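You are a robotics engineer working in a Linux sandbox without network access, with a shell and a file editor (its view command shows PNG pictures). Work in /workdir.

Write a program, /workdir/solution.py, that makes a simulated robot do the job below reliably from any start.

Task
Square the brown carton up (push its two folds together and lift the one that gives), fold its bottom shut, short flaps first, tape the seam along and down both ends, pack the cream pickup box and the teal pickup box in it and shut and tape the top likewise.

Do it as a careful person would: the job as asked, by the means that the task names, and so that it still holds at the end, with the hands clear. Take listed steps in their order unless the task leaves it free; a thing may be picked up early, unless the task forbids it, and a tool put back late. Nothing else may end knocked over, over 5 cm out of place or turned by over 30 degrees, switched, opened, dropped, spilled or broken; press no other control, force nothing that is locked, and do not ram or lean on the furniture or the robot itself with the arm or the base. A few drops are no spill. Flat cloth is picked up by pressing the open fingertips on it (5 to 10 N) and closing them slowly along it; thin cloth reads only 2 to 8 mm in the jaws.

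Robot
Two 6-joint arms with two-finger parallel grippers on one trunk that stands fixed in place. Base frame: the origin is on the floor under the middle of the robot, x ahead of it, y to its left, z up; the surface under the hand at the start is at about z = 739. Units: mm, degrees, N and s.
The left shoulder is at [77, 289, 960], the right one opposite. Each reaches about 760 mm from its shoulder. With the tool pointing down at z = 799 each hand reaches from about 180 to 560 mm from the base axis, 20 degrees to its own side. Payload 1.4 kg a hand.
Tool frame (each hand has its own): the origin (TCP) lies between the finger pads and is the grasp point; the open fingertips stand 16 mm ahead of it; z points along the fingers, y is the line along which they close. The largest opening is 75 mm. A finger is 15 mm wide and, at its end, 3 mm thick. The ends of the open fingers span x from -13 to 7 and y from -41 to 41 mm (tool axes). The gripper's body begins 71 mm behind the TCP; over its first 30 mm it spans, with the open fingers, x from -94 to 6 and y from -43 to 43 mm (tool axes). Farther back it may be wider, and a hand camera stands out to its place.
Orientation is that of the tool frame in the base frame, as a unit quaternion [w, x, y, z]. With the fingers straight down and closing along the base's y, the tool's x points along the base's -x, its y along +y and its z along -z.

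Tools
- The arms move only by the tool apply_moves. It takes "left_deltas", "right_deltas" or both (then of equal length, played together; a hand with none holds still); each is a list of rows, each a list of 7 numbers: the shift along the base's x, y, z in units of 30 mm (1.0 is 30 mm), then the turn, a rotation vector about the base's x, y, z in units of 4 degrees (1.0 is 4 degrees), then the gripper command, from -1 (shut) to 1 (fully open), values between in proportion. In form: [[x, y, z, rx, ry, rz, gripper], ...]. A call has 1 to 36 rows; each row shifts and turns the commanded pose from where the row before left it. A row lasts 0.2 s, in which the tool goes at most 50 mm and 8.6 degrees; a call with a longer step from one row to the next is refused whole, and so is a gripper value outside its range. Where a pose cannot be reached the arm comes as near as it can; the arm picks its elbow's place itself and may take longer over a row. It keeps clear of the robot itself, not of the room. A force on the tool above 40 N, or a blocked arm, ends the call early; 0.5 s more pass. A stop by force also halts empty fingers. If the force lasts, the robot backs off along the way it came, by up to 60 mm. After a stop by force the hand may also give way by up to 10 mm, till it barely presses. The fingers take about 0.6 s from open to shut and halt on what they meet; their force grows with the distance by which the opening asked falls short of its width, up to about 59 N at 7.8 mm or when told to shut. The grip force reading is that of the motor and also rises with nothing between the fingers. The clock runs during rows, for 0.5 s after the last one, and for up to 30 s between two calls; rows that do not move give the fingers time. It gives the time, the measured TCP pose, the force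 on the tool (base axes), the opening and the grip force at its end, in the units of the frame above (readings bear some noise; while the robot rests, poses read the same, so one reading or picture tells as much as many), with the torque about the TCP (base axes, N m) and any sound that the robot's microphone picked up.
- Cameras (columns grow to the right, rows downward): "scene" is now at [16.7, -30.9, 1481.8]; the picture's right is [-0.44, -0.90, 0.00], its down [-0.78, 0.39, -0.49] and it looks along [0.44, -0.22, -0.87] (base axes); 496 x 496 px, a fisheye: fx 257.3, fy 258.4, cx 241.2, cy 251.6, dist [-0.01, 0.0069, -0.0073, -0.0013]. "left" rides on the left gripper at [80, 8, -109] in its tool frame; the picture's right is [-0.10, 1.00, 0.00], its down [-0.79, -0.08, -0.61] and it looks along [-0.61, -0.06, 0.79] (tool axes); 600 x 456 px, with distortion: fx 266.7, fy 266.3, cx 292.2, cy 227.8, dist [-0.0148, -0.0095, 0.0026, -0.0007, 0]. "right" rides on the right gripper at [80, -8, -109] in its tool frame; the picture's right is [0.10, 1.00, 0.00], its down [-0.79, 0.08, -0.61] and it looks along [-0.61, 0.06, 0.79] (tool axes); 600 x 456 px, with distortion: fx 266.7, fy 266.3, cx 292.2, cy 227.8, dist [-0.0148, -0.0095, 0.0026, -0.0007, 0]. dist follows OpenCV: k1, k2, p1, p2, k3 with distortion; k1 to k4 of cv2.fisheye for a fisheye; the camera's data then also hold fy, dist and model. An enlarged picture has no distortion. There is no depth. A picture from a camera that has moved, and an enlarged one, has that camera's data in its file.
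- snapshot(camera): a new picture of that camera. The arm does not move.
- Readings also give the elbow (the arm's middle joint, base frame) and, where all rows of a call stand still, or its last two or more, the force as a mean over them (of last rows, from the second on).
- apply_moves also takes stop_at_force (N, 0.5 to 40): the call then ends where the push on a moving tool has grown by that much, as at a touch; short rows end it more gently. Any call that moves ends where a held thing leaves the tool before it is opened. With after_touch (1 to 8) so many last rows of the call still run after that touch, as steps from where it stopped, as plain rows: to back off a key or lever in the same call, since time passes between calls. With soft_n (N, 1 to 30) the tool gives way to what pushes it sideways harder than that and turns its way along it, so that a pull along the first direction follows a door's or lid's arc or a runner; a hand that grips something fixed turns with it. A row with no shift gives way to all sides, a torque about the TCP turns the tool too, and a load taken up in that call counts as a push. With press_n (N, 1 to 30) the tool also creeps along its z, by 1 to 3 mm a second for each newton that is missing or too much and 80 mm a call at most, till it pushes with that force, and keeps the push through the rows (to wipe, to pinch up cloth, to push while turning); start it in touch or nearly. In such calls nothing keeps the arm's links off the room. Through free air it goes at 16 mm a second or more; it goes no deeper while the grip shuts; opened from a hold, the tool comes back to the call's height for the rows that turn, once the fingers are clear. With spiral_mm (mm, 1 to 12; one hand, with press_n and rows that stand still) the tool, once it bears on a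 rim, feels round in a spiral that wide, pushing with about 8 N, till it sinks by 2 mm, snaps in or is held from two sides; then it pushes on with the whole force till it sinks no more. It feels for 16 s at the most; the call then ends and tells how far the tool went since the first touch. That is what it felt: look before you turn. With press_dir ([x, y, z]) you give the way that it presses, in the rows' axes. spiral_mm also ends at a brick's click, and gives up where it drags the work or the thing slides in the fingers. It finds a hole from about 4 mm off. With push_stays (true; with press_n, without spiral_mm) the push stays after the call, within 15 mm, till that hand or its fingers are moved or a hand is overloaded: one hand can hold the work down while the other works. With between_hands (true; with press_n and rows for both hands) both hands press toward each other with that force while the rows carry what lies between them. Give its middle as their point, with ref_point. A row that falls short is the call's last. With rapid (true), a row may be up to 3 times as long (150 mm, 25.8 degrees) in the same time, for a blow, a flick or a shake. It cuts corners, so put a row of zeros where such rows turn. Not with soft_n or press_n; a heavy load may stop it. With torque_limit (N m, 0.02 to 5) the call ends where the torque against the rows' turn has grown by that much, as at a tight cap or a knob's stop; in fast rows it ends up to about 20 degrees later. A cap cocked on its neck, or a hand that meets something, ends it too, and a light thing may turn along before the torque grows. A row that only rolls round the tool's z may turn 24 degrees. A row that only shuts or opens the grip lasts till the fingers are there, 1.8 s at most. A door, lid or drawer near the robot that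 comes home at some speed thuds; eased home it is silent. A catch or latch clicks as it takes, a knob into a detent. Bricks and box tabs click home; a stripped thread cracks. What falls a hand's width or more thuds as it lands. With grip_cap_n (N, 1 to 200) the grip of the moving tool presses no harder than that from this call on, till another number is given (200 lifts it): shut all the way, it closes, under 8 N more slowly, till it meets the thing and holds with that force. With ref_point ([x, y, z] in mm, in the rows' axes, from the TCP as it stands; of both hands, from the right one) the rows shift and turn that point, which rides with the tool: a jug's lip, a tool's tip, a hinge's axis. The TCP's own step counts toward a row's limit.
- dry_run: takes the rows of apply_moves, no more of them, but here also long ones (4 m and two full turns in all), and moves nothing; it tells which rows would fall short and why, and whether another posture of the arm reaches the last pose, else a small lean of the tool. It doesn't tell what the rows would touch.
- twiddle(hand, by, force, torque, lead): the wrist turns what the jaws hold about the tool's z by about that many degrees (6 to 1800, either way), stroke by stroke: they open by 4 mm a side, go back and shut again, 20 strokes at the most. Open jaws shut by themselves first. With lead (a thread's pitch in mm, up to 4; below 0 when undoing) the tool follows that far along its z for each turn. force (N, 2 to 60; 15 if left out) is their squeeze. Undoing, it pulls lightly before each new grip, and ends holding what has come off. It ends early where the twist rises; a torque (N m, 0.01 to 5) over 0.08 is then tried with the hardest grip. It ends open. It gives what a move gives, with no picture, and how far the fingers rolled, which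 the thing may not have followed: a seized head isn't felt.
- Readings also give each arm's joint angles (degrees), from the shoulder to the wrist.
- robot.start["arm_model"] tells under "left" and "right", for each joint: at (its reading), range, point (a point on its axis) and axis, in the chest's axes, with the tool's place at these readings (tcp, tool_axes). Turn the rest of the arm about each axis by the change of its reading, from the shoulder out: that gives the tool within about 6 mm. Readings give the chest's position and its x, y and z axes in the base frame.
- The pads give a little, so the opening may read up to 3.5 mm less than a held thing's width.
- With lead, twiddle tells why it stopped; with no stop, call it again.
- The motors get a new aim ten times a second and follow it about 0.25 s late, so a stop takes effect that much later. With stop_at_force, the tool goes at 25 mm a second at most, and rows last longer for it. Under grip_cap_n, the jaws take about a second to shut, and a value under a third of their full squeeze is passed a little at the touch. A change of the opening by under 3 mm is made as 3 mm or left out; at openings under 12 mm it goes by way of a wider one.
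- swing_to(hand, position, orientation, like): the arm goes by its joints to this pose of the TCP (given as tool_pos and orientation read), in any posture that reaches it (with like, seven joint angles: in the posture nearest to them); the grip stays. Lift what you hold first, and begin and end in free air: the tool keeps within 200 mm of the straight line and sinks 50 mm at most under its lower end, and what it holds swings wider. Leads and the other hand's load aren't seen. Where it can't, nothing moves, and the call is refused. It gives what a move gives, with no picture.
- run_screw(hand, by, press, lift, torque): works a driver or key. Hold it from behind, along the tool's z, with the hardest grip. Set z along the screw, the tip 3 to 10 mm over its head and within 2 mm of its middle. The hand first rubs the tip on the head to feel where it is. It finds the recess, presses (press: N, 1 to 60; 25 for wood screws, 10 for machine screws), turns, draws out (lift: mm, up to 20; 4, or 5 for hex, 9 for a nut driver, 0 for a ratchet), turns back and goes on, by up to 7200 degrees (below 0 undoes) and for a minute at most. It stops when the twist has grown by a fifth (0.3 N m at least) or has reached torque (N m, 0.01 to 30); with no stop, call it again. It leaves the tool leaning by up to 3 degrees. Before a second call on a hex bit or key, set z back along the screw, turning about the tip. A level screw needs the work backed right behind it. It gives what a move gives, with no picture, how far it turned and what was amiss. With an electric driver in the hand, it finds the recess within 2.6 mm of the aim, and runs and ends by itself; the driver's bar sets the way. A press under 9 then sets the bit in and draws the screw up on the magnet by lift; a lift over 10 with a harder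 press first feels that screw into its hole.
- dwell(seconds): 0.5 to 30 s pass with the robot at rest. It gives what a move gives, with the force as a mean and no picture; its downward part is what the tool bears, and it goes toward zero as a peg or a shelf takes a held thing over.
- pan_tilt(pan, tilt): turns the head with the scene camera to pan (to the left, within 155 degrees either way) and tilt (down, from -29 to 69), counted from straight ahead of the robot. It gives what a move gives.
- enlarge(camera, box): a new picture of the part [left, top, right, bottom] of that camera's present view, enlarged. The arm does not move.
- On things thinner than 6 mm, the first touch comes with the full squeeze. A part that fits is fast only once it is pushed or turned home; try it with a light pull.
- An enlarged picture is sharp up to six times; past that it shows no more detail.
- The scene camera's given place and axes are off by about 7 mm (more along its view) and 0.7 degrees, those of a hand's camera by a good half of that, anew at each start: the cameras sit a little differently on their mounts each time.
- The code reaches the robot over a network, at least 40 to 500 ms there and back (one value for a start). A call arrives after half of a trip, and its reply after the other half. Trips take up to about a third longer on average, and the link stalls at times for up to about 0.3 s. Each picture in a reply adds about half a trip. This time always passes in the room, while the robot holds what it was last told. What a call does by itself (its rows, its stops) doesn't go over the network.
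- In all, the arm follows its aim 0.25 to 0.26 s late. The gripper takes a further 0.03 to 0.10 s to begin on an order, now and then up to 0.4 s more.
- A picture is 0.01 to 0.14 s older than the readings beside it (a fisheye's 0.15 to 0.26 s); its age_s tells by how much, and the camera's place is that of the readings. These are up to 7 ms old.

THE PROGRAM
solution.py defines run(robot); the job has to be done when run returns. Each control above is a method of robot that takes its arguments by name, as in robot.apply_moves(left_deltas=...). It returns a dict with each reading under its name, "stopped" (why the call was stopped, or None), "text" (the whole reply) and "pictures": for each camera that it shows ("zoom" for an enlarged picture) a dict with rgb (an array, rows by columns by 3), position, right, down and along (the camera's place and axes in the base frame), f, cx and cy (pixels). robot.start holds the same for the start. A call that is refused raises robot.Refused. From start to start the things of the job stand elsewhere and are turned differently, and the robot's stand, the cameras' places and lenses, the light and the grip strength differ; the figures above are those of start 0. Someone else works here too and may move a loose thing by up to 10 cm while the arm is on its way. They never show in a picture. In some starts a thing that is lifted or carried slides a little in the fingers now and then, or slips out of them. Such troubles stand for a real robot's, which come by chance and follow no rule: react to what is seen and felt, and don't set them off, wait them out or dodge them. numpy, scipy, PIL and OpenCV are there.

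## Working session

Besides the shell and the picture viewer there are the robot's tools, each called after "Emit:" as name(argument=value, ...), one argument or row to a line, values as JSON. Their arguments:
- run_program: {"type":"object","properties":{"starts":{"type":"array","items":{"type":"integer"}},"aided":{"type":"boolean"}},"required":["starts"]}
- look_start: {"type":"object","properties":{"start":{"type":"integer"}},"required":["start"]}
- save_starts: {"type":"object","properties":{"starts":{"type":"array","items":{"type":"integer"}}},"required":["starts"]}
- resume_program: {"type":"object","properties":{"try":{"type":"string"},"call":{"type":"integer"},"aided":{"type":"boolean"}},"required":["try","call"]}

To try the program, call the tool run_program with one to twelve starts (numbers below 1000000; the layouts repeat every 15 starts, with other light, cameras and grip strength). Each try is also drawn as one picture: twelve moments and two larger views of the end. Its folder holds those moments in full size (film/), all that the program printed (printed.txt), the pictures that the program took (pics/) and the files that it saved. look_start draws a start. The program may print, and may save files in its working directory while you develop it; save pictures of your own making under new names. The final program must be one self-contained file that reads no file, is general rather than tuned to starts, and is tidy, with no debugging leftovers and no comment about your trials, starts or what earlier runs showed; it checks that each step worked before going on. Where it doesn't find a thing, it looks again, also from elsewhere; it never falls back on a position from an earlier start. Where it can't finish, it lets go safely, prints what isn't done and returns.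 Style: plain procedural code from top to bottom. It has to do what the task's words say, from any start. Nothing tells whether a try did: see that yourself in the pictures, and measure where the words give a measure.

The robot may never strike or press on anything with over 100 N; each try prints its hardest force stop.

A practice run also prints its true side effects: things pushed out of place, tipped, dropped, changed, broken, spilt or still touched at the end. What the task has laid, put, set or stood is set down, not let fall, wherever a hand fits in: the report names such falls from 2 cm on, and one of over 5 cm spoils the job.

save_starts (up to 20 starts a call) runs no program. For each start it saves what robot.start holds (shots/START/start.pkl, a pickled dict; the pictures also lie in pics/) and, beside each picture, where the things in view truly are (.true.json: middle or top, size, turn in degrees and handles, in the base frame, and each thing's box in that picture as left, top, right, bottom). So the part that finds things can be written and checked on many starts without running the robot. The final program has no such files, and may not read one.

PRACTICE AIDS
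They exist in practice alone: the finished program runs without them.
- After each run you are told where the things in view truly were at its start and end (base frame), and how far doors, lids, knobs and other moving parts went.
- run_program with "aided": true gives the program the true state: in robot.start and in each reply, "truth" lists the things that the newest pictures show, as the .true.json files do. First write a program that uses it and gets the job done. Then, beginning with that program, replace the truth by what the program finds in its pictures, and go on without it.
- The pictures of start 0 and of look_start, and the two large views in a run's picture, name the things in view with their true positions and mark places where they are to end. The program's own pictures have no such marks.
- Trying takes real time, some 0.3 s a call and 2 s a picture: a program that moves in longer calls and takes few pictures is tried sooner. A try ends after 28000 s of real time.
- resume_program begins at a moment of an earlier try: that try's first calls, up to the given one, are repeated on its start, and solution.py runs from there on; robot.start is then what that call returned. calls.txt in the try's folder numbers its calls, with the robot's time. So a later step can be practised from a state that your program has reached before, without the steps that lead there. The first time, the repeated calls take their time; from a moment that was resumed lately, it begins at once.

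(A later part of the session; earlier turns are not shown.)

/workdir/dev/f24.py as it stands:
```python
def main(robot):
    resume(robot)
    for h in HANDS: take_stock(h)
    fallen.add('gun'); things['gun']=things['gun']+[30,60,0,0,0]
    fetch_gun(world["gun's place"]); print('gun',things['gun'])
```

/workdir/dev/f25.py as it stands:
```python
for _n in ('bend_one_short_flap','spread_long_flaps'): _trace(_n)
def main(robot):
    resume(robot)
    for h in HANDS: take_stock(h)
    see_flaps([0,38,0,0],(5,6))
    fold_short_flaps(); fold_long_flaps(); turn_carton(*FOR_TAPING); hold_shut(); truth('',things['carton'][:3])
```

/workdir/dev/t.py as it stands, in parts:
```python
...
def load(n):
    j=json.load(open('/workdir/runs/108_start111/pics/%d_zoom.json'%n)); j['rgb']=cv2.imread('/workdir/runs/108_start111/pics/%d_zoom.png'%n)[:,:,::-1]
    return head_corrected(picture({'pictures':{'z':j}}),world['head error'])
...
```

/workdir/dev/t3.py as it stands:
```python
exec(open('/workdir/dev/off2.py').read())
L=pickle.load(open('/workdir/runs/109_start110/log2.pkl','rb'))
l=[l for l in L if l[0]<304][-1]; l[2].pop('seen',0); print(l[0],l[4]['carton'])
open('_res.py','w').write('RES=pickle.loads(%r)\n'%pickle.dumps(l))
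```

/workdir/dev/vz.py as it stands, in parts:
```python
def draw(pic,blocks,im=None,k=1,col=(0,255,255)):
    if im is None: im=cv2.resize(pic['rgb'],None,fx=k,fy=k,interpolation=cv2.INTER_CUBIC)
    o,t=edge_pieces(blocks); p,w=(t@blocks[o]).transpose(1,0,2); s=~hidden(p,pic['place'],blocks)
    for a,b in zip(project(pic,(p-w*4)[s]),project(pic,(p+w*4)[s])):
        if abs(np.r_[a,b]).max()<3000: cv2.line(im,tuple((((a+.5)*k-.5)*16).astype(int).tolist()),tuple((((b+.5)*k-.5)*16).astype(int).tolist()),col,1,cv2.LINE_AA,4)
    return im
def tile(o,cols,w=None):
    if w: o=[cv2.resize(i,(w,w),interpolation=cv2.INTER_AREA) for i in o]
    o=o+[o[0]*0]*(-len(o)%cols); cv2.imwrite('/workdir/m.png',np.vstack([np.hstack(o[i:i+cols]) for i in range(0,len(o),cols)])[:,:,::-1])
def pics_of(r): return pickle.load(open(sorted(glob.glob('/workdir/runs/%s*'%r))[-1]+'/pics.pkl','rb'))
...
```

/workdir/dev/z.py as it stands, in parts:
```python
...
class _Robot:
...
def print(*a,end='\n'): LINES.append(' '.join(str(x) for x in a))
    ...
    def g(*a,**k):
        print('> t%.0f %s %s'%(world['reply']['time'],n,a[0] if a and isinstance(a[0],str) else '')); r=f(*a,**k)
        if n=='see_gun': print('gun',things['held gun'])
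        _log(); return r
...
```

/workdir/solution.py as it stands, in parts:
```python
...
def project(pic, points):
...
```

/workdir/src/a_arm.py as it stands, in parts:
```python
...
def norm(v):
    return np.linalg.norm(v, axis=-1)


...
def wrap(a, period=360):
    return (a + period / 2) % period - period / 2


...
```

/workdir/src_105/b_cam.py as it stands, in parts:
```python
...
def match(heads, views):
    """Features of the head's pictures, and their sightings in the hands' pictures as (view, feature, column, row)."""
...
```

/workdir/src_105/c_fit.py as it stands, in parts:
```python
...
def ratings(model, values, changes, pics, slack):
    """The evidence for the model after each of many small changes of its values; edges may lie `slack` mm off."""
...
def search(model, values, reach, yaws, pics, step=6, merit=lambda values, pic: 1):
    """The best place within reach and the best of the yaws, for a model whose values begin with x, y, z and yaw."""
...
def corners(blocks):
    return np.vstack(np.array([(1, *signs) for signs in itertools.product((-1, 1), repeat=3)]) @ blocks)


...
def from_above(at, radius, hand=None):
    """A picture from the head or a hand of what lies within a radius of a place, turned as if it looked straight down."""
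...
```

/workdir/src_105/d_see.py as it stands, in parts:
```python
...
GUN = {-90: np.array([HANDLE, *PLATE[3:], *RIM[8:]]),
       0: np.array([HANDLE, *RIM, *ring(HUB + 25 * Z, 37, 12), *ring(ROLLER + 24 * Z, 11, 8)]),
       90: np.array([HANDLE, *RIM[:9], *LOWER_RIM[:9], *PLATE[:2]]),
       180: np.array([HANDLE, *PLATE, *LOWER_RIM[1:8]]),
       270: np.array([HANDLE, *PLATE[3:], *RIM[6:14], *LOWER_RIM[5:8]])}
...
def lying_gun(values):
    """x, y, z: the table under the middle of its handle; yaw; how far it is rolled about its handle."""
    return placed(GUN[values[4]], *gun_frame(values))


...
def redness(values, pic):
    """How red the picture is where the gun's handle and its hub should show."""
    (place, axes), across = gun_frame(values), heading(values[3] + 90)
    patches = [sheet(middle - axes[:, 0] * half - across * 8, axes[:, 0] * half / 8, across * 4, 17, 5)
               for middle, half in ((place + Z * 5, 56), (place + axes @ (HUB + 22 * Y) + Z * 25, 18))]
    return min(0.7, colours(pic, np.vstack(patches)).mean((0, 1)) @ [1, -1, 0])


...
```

```bash
cd /workdir && cut -c1-130 runs/113_start110/lines.txt | head -70
```

```text
t345 #0 standing_ 389 -86 852 103 86 0 40 6 -1 1 -2 -1 0 0.38 rbf=38
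t345 #1 standing_ 388 -86 852 102 86 1 39 7 -2 0 -3 -1 3 0.38 rbf=38
> t345 carry_by_flaps 
t353 #2 standing_ 386 -82 852 102 83 1 38 8 -3 2 -3 0 2 0.35 lw=86 rbf=38
t367 #3 standing_ 378 4 852 94 86 0 38 4 -1 1 -1 -1 1 0.39 lw=86 rbf=38
> t367 bend_short_flaps 
t372 #4 standing_ 378 3 852 94 86 0 39 4 -0 1 -1 -2 2 0.39 lw=86 rbf=38
t392 #5 standing_ 379 -84 852 100 85 100 102 8 -3 1 -0 -0 2 0.39 rbf=37
t392 #6 standing_ 378 -84 852 100 85 -2 38 8 -3 1 -1 1 2 0.41 rbf=37
> t392 carry_by_flaps 
t400 #7 standing_ 379 -83 852 100 86 -3 38 8 -3 0 -0 0 2 0.29 lw=85 rbf=37
t414 #9 standing_ 382 2 852 93 87 -0 38 4 -2 1 -0 -1 2 0.39 lw=86 rbf=37
> t414 spread_long_flaps 
t420 #10 standing_ 382 3 852 93 87 -0 38 4 -1 0 -0 -1 2 0.39 lw=86 rbf=37
t432 #11 standing_ 381 3 852 100 82 -1 38 2 -4 0 -0 -1 3 0.40 bbf=-3 lw=82 rbf=37
t432 #12 standing_ 380 3 852 100 82 -0 38 2 -4 -0 0 -1 3 0.39 bbf=-3 lw=82 rbf=37
> t432 bend_one_short_flap 
t440 #13 standing_ 381 3 852 100 82 -0 38 2 -4 -0 0 -1 3 0.39 bbf=-3 lw=82 rbf=37
t457 #14 standing_ 346 -15 852 122 74 -1 41 1 -5 1 2 -0 2 0.36 bbf=-4 lw=74 rbf=23
t457 #15 standing_ 347 -14 852 121 75 -1 20 -1 -5 2 2 -2 4 0.36 bbf=-4 lw=74 rbf=23
> t457 carry_by_flaps 
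t465 #16 standing_ 347 -14 852 122 75 -1 19 -0 -6 1 2 -1 4 0.32 bbf=-4 lw=74 rbf=23
t480 #18 standing_ 387 7 852 98 82 -1 22 2 -3 0 3 -2 5 0.33 lw=82 rbf=31
> t480 bend_short_flaps 
t485 #19 standing_ 387 8 852 97 82 -0 23 2 -3 1 3 -2 5 0.34 lw=82 rbf=31
t506 #20 standing_ 397 -80 852 107 84 98 100 1 -3 1 3 -2 5 0.34 rbf=39
t506 #21 standing_ 395 -80 852 107 84 1 40 2 -4 1 4 -1 4 0.36 rbf=39
> t506 carry_by_flaps 
t514 #22 standing_ 395 -80 852 106 84 2 40 2 -3 1 4 -1 4 0.36 lw=83 rbf=39
t527 #23 standing_ 378 1 852 94 85 0 39 2 -4 1 3 -1 5 0.38 lw=85 rbf=39
> t527 bend_one_short_flap 
t533 #24 standing_ 378 1 852 94 85 -0 39 3 -4 1 3 -1 5 0.37 lw=85 rbf=39
t550 #25 standing_ 356 -24 852 121 77 1 32 -1 -4 1 3 -2 6 0.34 bbf=-5 lw=76 rbf=29
t550 #26 standing_ 356 -24 852 121 76 2 29 -0 -7 1 2 -2 3 0.36 bbf=-5 lw=76 rbf=29
> t550 carry_by_flaps 
t558 #27 standing_ 355 -23 852 121 77 2 29 -0 -7 2 2 -1 2 0.32 bbf=-5 lw=76 rbf=29
t572 #29 standing_ 388 10 852 98 82 1 34 2 -5 2 0 -2 3 0.38 bbf=-4 lw=81 rbf=33
> t572 carry_by_flaps 
t577 #30 standing_ 388 10 852 99 81 1 34 2 -4 1 -0 -2 3 0.38 bbf=-4 lw=81 rbf=33
t588 #31 standing_ 386 9 852 99 82 1 38 0 -5 1 -1 -2 4 0.38 bbf=-4 lw=82 rbf=38
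> t588 bend_short_flaps 
t594 #32 standing_ 385 9 852 98 82 0 38 0 -5 1 -1 -2 4 0.38 bbf=-4 lw=82 rbf=38
t616 #33 standing_ 394 -77 852 108 82 99 102 1 -4 1 -2 -2 4 0.34 bbf=-4 rbf=39
t616 #34 standing_ 393 -77 852 108 82 2 40 2 -5 1 -2 -2 4 0.37 bbf=-4 rbf=39
> t616 carry_by_flaps 
t624 #35 standing_ 392 -77 852 108 82 2 40 2 -5 1 -1 -2 3 0.38 bbf=-4 lw=81 rbf=39
t636 #36 standing_ 389 2 852 97 83 0 40 2 -4 1 -1 -2 3 0.39 bbf=-4 lw=83 rbf=39
> t636 spread_long_flaps 
t642 #37 standing_ 389 2 852 96 84 0 40 2 -4 1 -0 -2 3 0.40 bbf=-4 lw=83 rbf=39
!!! reach (0, 'right', 1, array([ 31.,  44.,  32.,  88.,  31., -61.])) [('g', 2067), ('spread_long_flaps', 1480)]
t654 #38 standing_ 386 2 852 103 79 -0 40 1 -7 1 -0 -2 4 0.43 bbf=-6 lw=79 rbf=39
t654 #39 standing_ 386 2 852 103 79 -0 40 1 -7 1 -1 -2 3 0.40 bbf=-6 lw=79 rbf=39
> t654 bend_one_short_flap 
!!! reach (1, 'right', 4, array([ 16.,  26.,  65.,  87.,  35., -87.])) [('bend_one_short_flap', 1506), ('fly', 306)]
t661 #40 standing_ 385 2 852 103 79 -0 40 1 -7 1 -1 -1 3 0.39 bbf=-6 lw=79 rbf=39
!!! reach (-1, 'right', 11, array([ 16.,  27.,  62.,  89.,  35., -87.])) [('g', 2067), ('bend_one_short_flap', 1508)]
!!! reach (1, 'right', 0, array([ 13.,  24.,  65.,  87.,  32., -78.])) [('park', 317), ('fly', 306)]
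t678 #41 standing_ 355 -5 852 125 74 -1 36 -1 1 5 1 -3 4 0.31 bbf=-5 lw=72 rbf=24
t678 #43 standing_ 354 -5 852 125 73 -1 36 -1 -7 1 -0 -2 3 0.35 bbf=-5 lw=72 rbf=24
t678 #44 standing_ 354 -5 852 125 73 -0 24 -1 -7 1 -1 -2 3 0.37 bbf=-5 lw=72 rbf=24
> t678 carry_by_flaps 
t691 #45 standing_ 353 -5 852 125 73 -1 24 -0 -7 2 -1 -2 3 0.32 bbf=-5 lw=72 rbf=24
t706 #47 standing_ 390 8 852 99 80 1 29 -2 -4 0 -1 -3 2 0.36 bbf=-4 lw=80 rbf=31
> t706 carry_by_flaps 
t710 #48 standing_ 391 8 852 99 81 0 29 -2 -4 0 -1 -3 3 0.37 bbf=-4 lw=80 rbf=31
t722 #49 standing_ 386 8 852 98 82 0 33 0 -4 0 -2 -3 4 0.37 bbf=-4 lw=83 rbf=36
> t722 bend_short_flaps 
t728 #50 standing_ 386 8 852 98 82 0 33 -0 -5 0 -1 -3 4 0.37 bbf=-4 lw=83 rbf=36
t750 #51 standing_ 387 -78 852 105 83 96 100 1 -5 1 -1 -3 4 0.36 bbf=-4 rbf=39
t750 #52 standing_ 386 -77 852 105 83 3 40 0 -6 1 -2 -2 3 0.37 bbf=-4 rbf=39
```

```bash
cd /workdir; cp solution_107.py solution.py; cd dev; cp _res.py _res110.py; cat > t2.py <<'EOF'
exec(open('/workdir/dev/off2.py').read())
o=[]
for r,I in (('112',(23,25,28)),('111',(29,31,34))):
    P=pics_of(r)
    for i in I:
        p=P[i]; im=draw(p,p['fit'][2],k=2); c=(project(p,corners(p['fit'][2]).mean(0))*2).astype(int)
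        im=np.pad(im,((300,300),(300,300),(0,0)))[c[1]+20:c[1]+580,c[0]+20:c[0]+580].copy(); cv2.putText(im,'%s #%d %d'%(r,i,p['fit'][1][4]),(3,28),0,1,(255,255,0),2); o.append(im)
tile(o,3,380)
EOF
python3 t2.py; sed -n '/^def from_above/,/^def refine/p' ../src/c_fit.py; sed -n '/^def search/,$p' ../src/c_fit.py
```

```text
def from_above(at, radius, hand=None):
    """A picture from the head or a hand of what lies within a radius of a place, turned as if it looked straight down."""
    pic = hand_corrected(look_from(hand), arms[hand]) if hand else look(at, 1.1 * radius)
    corner, step = np.asarray(at, float) + [radius, radius, 0], radius / 280
    pixels = np.clip(project(pic, sheet(corner, -Y * step, -X * step, 560, 560)), 0, np.array(pic["rgb"].shape[1::-1]) - 1)
    ahead, left, up = (corner - pic["place"]) / step
    return {"rgb": sample(pic["rgb"], pixels), "place": pic["place"], "axes": np.column_stack([-Y, -X, -Z]),
            "focal": np.array([-up, -up]), "middle": np.array([left, ahead]), "model": None, "arms": pic["arms"]}


def search(model, values, reach, yaws, pics, step=6, merit=lambda values, pic: 1):
    """The best place within reach and the best of the yaws, for a model whose values begin with x, y, z and yaw."""
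    changes = np.zeros((len(np.arange(-reach, reach, step)) ** 2, len(values)))
    changes[:, :2] = list(itertools.product(np.arange(-reach, reach, step), repeat=2))
    found = []
    for yaw in yaws:
        turned = np.r_[values[:3], yaw, values[4:]]
        evidence, count = ratings(model, turned, changes, pics, 1.6 * step)
        found += [(evidence[i] / count, turned + changes[i]) for i in np.argsort(evidence)[-30:]]
    return max(found, key=lambda pair: pair[0] * merit(pair[1], pics[0]))[1]


def corners(blocks):
    return np.vstack(np.array([(1, *signs) for signs in itertools.product((-1, 1), repeat=3)]) @ blocks)


def outline(pic, points, border):
    """The part of a picture that points span, with a border in mm."""
    mask = cv2.fillConvexPoly(np.ones(pic["rgb"].shape[:2], np.uint8), cv2.convexHull(project(pic, points).astype(np.int32)), 0)
    return cv2.distanceTransform(mask, cv2.DIST_L2, 5) <= border * pic["focal"][0] / ((points[0] - pic["place"]) @ pic["axes"][:, 2])


def without(pic, *known):
    """The picture without the edges of the arms and of known things."""
    parts = [corners(blocks) for blocks in (*known, *np.array(pic["arms"])[:, None])]
    masks = [outline(pic, points, 3) for points in parts if ((points - pic["place"]) @ pic["axes"][:, 2]).min() > 20]
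    return {**pic, "edges": edge_maps(pic) * ~np.any(masks, 0)}


def from_above(at, radius, hand=None):
    """A picture from the head or a hand of what lies within a radius of a place, turned as if it looked straight down."""
    pic = hand_corrected(look_from(hand), arms[hand]) if hand else look(at, 1.1 * radius)
    corner, step = np.asarray(at, float) + [radius, radius, 0], radius / 280
    pixels = np.clip(project(pic, sheet(corner, -Y * step, -X * step, 560, 560)), 0, np.array(pic["rgb"].shape[1::-1]) - 1)
    ahead, left, up = (corner - pic["place"]) / step
    return {"rgb": sample(pic["rgb"], pixels), "place": pic["place"], "axes": np.column_stack([-Y, -X, -Z]),
            "focal": np.array([-up, -up]), "middle": np.array([left, ahead]), "model": None, "arms": pic["arms"]}
```

View /workdir/m.png

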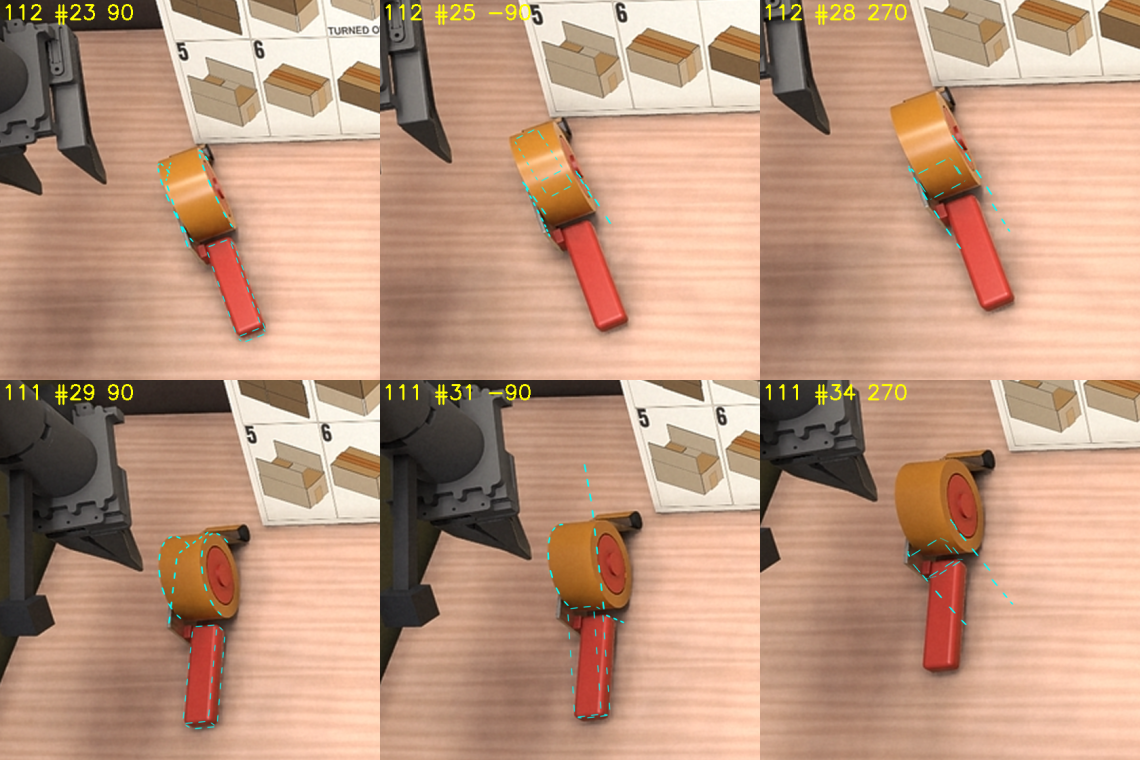

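```bash
cd /workdir/dev; sed -n '/^def ratings/,/^def refine/p' ../src/c_fit.py; cat > t2.py <<'EOF'
exec(open('/workdir/dev/off2.py').read())
import re,collections
G=[]
for d in sorted(glob.glob('/workdir/runs/09[4-9]*')+glob.glob('/workdir/runs/1*')):
    try: s=open(d+'/lines.txt').read()
    except: continue
    if not re.search(r'lying_gun \S+ \S+ \S+ \S+ (180|270) ',s): continue
    P=pickle.load(open(d+'/pics.pkl','rb')); g=collections.defaultdict(list)
    for l in s.split('\n'):
        m=re.match(r't(\d+) #(\d+) lying_gun .* (0\.\d+) T (\S+) (\S+) z(\d+)',l)
        if m: g[m[1]].append(m)
    seen=collections.Counter()
    for t,ms in g.items():
        key=ms[0].groups()[3:]
        if len(ms)<4 or seen[key]>1 or P[int(ms[0][2])]['by']=='left': continue
        seen[key]+=1; F=[]
        for m in ms:
            p=P[int(m[2])]; v=p['fit'][1]
            if v[4] not in GUN: continue
            look=lambda *a:p
            pts=corners(lying_gun(v)); mid=pts.mean(0); pic=from_above(mid,norm(pts-mid).max()+90)
            n=ratings(lying_gun,v,np.zeros((1,5)),[pic],0)[1]
            F.append((int(v[4]),int(v[3]),float(m[3]),round(float(redness(v,pic)),2),round(float(n))))
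        G.append((d[-12:],t,key,round(float(key[2])-v[2]),F))
pickle.dump(G,open('G.pkl','wb'))
for d,t,key,h,F in G:
    o=[]
    for e in (0,.5,1):
        S=sorted([(f[2]*f[3]*f[4]**e,f[0],f[1]) for f in F])[::-1]; r=[s for s in S if s[1]!=S[0][1] or abs(wrap(s[2]-S[0][2]))>15][0]
        o.append('%4d/%4d x%.2f(%d)'%(S[0][1],S[0][2],S[0][0]/r[0],r[1]))
    print(d[:3],d[-3:],t,'T',key[:2],h,*o)
EOF
python3 t2.py
```

```text
def ratings(model, values, changes, pics, slack):
    """The evidence for the model after each of many small changes of its values; edges may lie `slack` mm off."""
    blocks, free = model(values), np.nonzero(changes.any(0))[0]
    owners, terms = edge_pieces(blocks)
    points, ways = (terms @ blocks[owners]).transpose(1, 0, 2)
    nudged = np.array([points + ways] + [(terms[:, :1] @ model(values + np.eye(len(values))[k])[owners])[:, 0] for k in free])
    total, count = np.zeros(len(changes)), 0
    for pic in pics:
        at, size = project(pic, points), np.array(pic["rgb"].shape[1::-1])
        shown = ~hidden(points, pic["place"], np.array([*blocks, *pic["arms"]])) & ((at > 0) & (at < size)).all(1)
        if not shown.any():
            continue
        shifts = project(pic, nudged[:, shown]) - at[shown]
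        direction = np.round(np.arctan2(shifts[0, :, 1], shifts[0, :, 0]) * 16 / np.pi).astype(int) % 16
        pixels = np.clip(at[shown] + 0.5 + np.tensordot(changes[:, free], shifts[1:], 1), 0, size - 1).astype(int)
        window = (int(slack * pic["focal"][0] / norm(blocks[0, 0] - pic["place"])) | 1,) * 2
        maps = np.array([cv2.blur(cv2.dilate(edges, np.ones(window)), window) for edges in edge_maps(pic)])
        total += maps[direction, pixels[..., 1], pixels[..., 0]].sum(1) / 255
        count += shown.sum()
    return total, max(count, 1)


def refine(model, values, spread, pics, slacks=(10, 5, 2, 0)):
/09 t29 704 T ('135', '176') 37  180/-225 x1.98(0)  180/-225 x1.85(0)  180/-225 x1.74(0)
/09 t29 704 T ('135', '176') 39  180/-224 x1.67(0)  180/-224 x1.54(0)  180/-224 x1.42(0)
/09 t29 823 T ('-3', '90') 94  180/ 103 x1.04(90)  180/ 103 x1.07(90)  180/ 103 x1.04(0)
/09 t29 837 T ('-3', '90') 94  180/ 102 x1.09(90)  180/ 102 x1.13(90)  180/ 102 x1.17(90)
/09 t29 704 T ('135', '176') 39  180/-224 x1.66(0)  180/-224 x1.54(0)  180/-224 x1.42(0)
/09 t29 823 T ('-9', '90') 94  270/  -8 x2.01(-90)  270/  -8 x1.95(-90)  270/  -8 x1.56(0)
/09 t29 851 T ('40', '0') 36    0/  40 x1.94(270)    0/  40 x2.24(270)    0/  40 x2.58(270)
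/10 t26 529 T ('-26', '0') 25    0/ -26 x2.24(90)    0/ -26 x2.49(90)    0/ -26 x2.77(90)
/10 t34 1172 T ('-40', '0') 40    0/ -39 x1.65(-90)    0/ -39 x2.20(-90)    0/ -39 x2.69(180)
/10 t43 1058 T ('-32', '0') 36    0/ -31 x2.28(90)    0/ -31 x2.58(90)    0/ -31 x2.91(90)
/10 t49 545 T ('-53', '0') 41    0/ -53 x1.63(90)    0/ -53 x1.83(90)    0/ -53 x2.06(90)
109 111 455 T ('-31', '0') 33    0/ -30 x1.78(90)    0/ -30 x1.99(90)    0/ -30 x2.22(90)
110 111 533 T ('10', '90') 50   90/   9 x1.39(180)   90/   9 x1.33(180)   90/   9 x1.26(180)
110 111 552 T ('10', '90') 50   90/  10 x1.34(-90)   90/  10 x1.41(180)   90/  10 x1.31(180)
111 111 533 T ('10', '90') 50  270/  57 x1.03(-90)  180/  25 x1.00(270)  180/  25 x1.16(270)
111 111 552 T ('10', '90') 50   90/  10 x1.36(-90)   90/  10 x1.39(180)   90/  10 x1.29(180)
111 111 608 T ('-14', '90') 50   90/ -14 x1.35(-90)   90/ -14 x1.52(-90)   90/ -14 x1.47(0)
111 111 637 T ('7', '90') 50  -90/   7 x1.06(90)   90/   5 x1.08(-90)   90/   5 x1.24(-90)
111 111 666 T ('-13', '90') 50   90/ -13 x1.18(-90)   90/ -13 x1.32(-90)   90/ -13 x1.33(0)
111 111 696 T ('7', '90') 50  -90/   7 x1.10(90)   90/   6 x1.06(-90)   90/   6 x1.23(-90)
111 111 774 T ('19', '0') 33    0/  19 x1.79(270)    0/  19 x2.11(270)    0/  19 x2.47(270)
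112 111 533 T ('10', '90') 50  270/  57 x1.00(-90)  270/  57 x1.02(-90)  180/  26 x1.07(270)
112 111 552 T ('10', '90') 50   90/  10 x1.38(-90)   90/  10 x1.45(180)   90/  10 x1.35(180)
112 111 611 T ('26', '90') 50   90/  25 x1.00(270)   90/  25 x1.09(270)   90/  25 x1.19(270)
112 111 639 T ('26', '90') 50  270/  35 x1.13(90)  270/  35 x1.04(90)   90/  25 x1.04(270)
```

```bash
cd /workdir; ls; wc -l src/*.py; diff src_105/g_fold.py src/g_fold.py
```

```text
__pycache__
dev
m.png
pics
runs
shots
solution.py
solution_107.py
src
src_073
src_083
src_093
src_096
src_100
src_105
start0
summ.py
  331 src/a_arm.py
  173 src/b_cam.py
  117 src/c_fit.py
  274 src/d_see.py
  378 src/e_take.py
  109 src/f_square.py
  241 src/g_fold.py
  192 src/h_tape.py
  125 src/i_pack.py
   49 src/j_run.py
 1989 total
4a5,6
> # The fingertips' way round a short flap's hinge. A step is: inward, up, the push, the fingers' tilt.
> SHORT_ARC = [(22, 53, 4), (38, 50, 4), (55, 30, 4), (61, 0, 4), (53, -28, 4, 37), (41, -45, 4, 29), (25, -52, 4, 18), (9, -55, 4, 9)]
72c74
<         start, limp = things["carton"][:4], things["carton"][5:].max() < 60
---
>         start, limp = things["carton"][:4], things["carton"][5:].max() < 60 and things["carton"][5:7].min() < 25
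102,103c104
<     arc = [(22, 53, 4), (38, 50, 4), (55, 30, 4), (61, 0, 4), (53, -28, 4, 37), (41, -45, 4, 29), (25, -52, 4, 18), (9, -55, 4, 9)]
<     arcs = {"left": arc[:5] + arc[4:5] * 3 if world["taped ends"] else arc, "right": arc}
---
>     arcs = {"left": SHORT_ARC[:5] + SHORT_ARC[4:5] * 3 if world["taped ends"] else SHORT_ARC, "right": SHORT_ARC}
116a118,129
> def bend_one_short_flap(values):
>     """Bends the short flap that has stayed behind, while the other hand backs up the opposite wall."""
>     bending = [(-30, 110), (-30, 55), (-10, 55), *SHORT_ARC[:5], (61, 0), (55, 30), (30, 70), (-30, 120)]
>     backing = [(-30, 110), (-30, -12), *[(-5, -12)] * 8, (-30, -12), (-30, 120)]
>     ways = (bending, backing) if values[5] < values[6] else (backing, bending)
>     paths = {hand: [on_short_flap(hand, values, *step, aside_by=0) for step in way] for hand, way in zip(HANDS, ways)}
>     fly(**{hand: path[0] for hand, path in paths.items()})
>     check_carton(standing_carton)
>     move(**paths, speed=60)
>     park(*HANDS)
> 
> 
119c132
<     for tries in range(5):
---
>     for tries in range(6):
121,126c134,137
<         if not attempt(bend_short_flaps, things["carton"], 0.5 + tries):
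<             if see_flaps(things["carton"][5:9], (5, 6))[2:].max() > 5 - 2 * tries:
<                 attempt(spread_long_flaps, things["carton"])
<                 see_flaps([*things["carton"][5:7], 0, 0], ())
<         elif (see_flaps([*due, *things["carton"][7:9]], (5, 6))[:2] > 0.65 * due).all():
<             things["carton"][5:7] = np.maximum(things["carton"][5:7], 2 * due - 100)
---
>         bent = attempt(bend_short_flaps, things["carton"], 0.5 + tries)
>         flaps = see_flaps([*(due if bent else things["carton"][5:7]), *things["carton"][7:9]], (5, 6))
>         if bent and (flaps[:2] > 0.65 * due).all():
>             things["carton"][5:7] = np.maximum(flaps[:2], 2 * due - 100)
127a139,145
>         turn_carton(0, 90, 40)
>         if flaps[2:].max() > 5 - 3 * tries:
>             attempt(spread_long_flaps, things["carton"])
>             see_flaps([*flaps[:2], 0, 0], ())
>         if flaps[:2].min() < min(45, flaps[:2].max() - 15):
>             attempt(bend_one_short_flap, things["carton"])
>             see_flaps(things["carton"][5:9], (5, 6))
```

```bash
cd /workdir; diff src_105/e_take.py src/e_take.py; for f in a_arm b_cam c_fit d_see f_square h_tape i_pack j_run; do diff src_105/$f.py src/$f.py; done
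```

```text
5c5,6
< FOR_ROLLING = 355, 410, -14    # the x, y and yaw at which the left hand can roll the gun over
---
> # By how the gun rests: the x, y and yaw at which the left hand can roll it over, and how far it has to be rolled.
> ROLLING = {-90: (355, 410, -14, 38), 90: (380, 310, 25, -38), 180: (355, 410, -14, 78)}
19,20c20,24
<     """On the handle, leaning away from the roll. With a tilt below 0, as for taping, the camera is toward the roll."""
<     place, axes = gun_frame(values)
---
>     """On the handle, leaning away from the roll. With a tilt below 0, as for taping, the camera is toward the roll.
> 
>     If the gun stands on its edge by the wall, the hand also leans away from that.
>     """
>     (place, axes), (wall, out), along = gun_frame(values), world["wall"], heading(values[3])
22c26,28
<     return aim([*spot[:2], max(spot[2], values[2] + GUN_HEIGHT) - 8], leaning(np.sign(tilt) * heading(values[3]), tilt), at=TCP)
---
>     lean = np.interp((wall - spot) @ out, [30, 120], [24, 0]) * (out @ np.cross(Z, along)) * abs(sin(values[4]))
>     spot[2] = max(spot[2], values[2] + GUN_HEIGHT + abs(lean) / 2) - 8
>     return aim(spot, turn(lean * along) @ leaning(np.sign(tilt) * along, tilt), at=TCP)
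45a52
>     looks = 0
51c58
<         values = see_thing(name, hand)
---
>         values, looks = see_thing(name, hand) if looks < 3 else before, looks + 1
54a62
>         looks = 0
59c67
<             if abs(gap(hand) - (25 if name == "gun" else values[5])) < 8:
---
>             if 17 < gap(hand) < 39 if name == "gun" else abs(gap(hand) - values[5]) < 8:
126c134,135
<     see_thing(name, hand)
---
>     if name in BOXES or not goal[4]:
>         see_thing(name, hand)
130,131c139,140
< def roll_gun():
<     """Rolls the gun from its wrong side up onto its roll and roller."""
---
> def roll_gun(by):
>     """Rolls the gun about its handle: from its wrong side up onto its roll and roller, or from its edge till it tips onto its plate."""
135c144
<     for angle in np.linspace(0, 78, 7):
---
>     for angle in np.linspace(0, by, 7):
140d148
<     fallen.add("gun")
147c155
<     """Lowers the fingertips to the first of some points, takes them through the others and parks them."""
---
>     """Lowers the fingertips to the first of some points, takes them through the others and parks them. The hand leans clear of the wall."""
150,151c158,161
<     path = max(([aim(point, frame(fingers, np.cross(away, Z) * side), 0) for point in points] for side in (1, -1)),
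<                key=lambda option: leeway(hand, option))
---
>     path = max(([aim(point, frame(fingers + lean * world["wall"][1], np.cross(away, Z) * side), 0) for point in points]
>                 for lean in (0, 0.25, 0.5, 0.8) for side in (1, -1)), key=lambda option: min(10, leeway(hand, option)))
>     if leeway(hand, path) < -8:
>         raise Disturbed("there is no room for the hand")
171d180
<     fallen.add("gun")
206,207c215,217
<     in_the_open = np.r_[on_table(FOR_ROLLING), FOR_ROLLING[2], values[4]]
<     if values[4] % 180:
---
>     *spot, yaw, roll = ROLLING.get(values[4], ROLLING[180])
>     in_the_open = np.r_[on_table(spot), yaw, values[4]]
>     if values[4] == 270 and (clearance(values) > 50 or norm(values[:2] - spot) < 50):
210c220
<         return roll_gun()
---
>         return roll_gun(roll)
216c226
<     return swing_gun(np.clip(way_to_swing(least_ease), -45, 45))
---
>     return tip_gun() if values[4] % 180 and least_ease < 1 else swing_gun(np.clip(way_to_swing(least_ease), -45, 45))
225a236,237
>         if name == "gun" and things[name][4]:
>             fallen.add(name)
```

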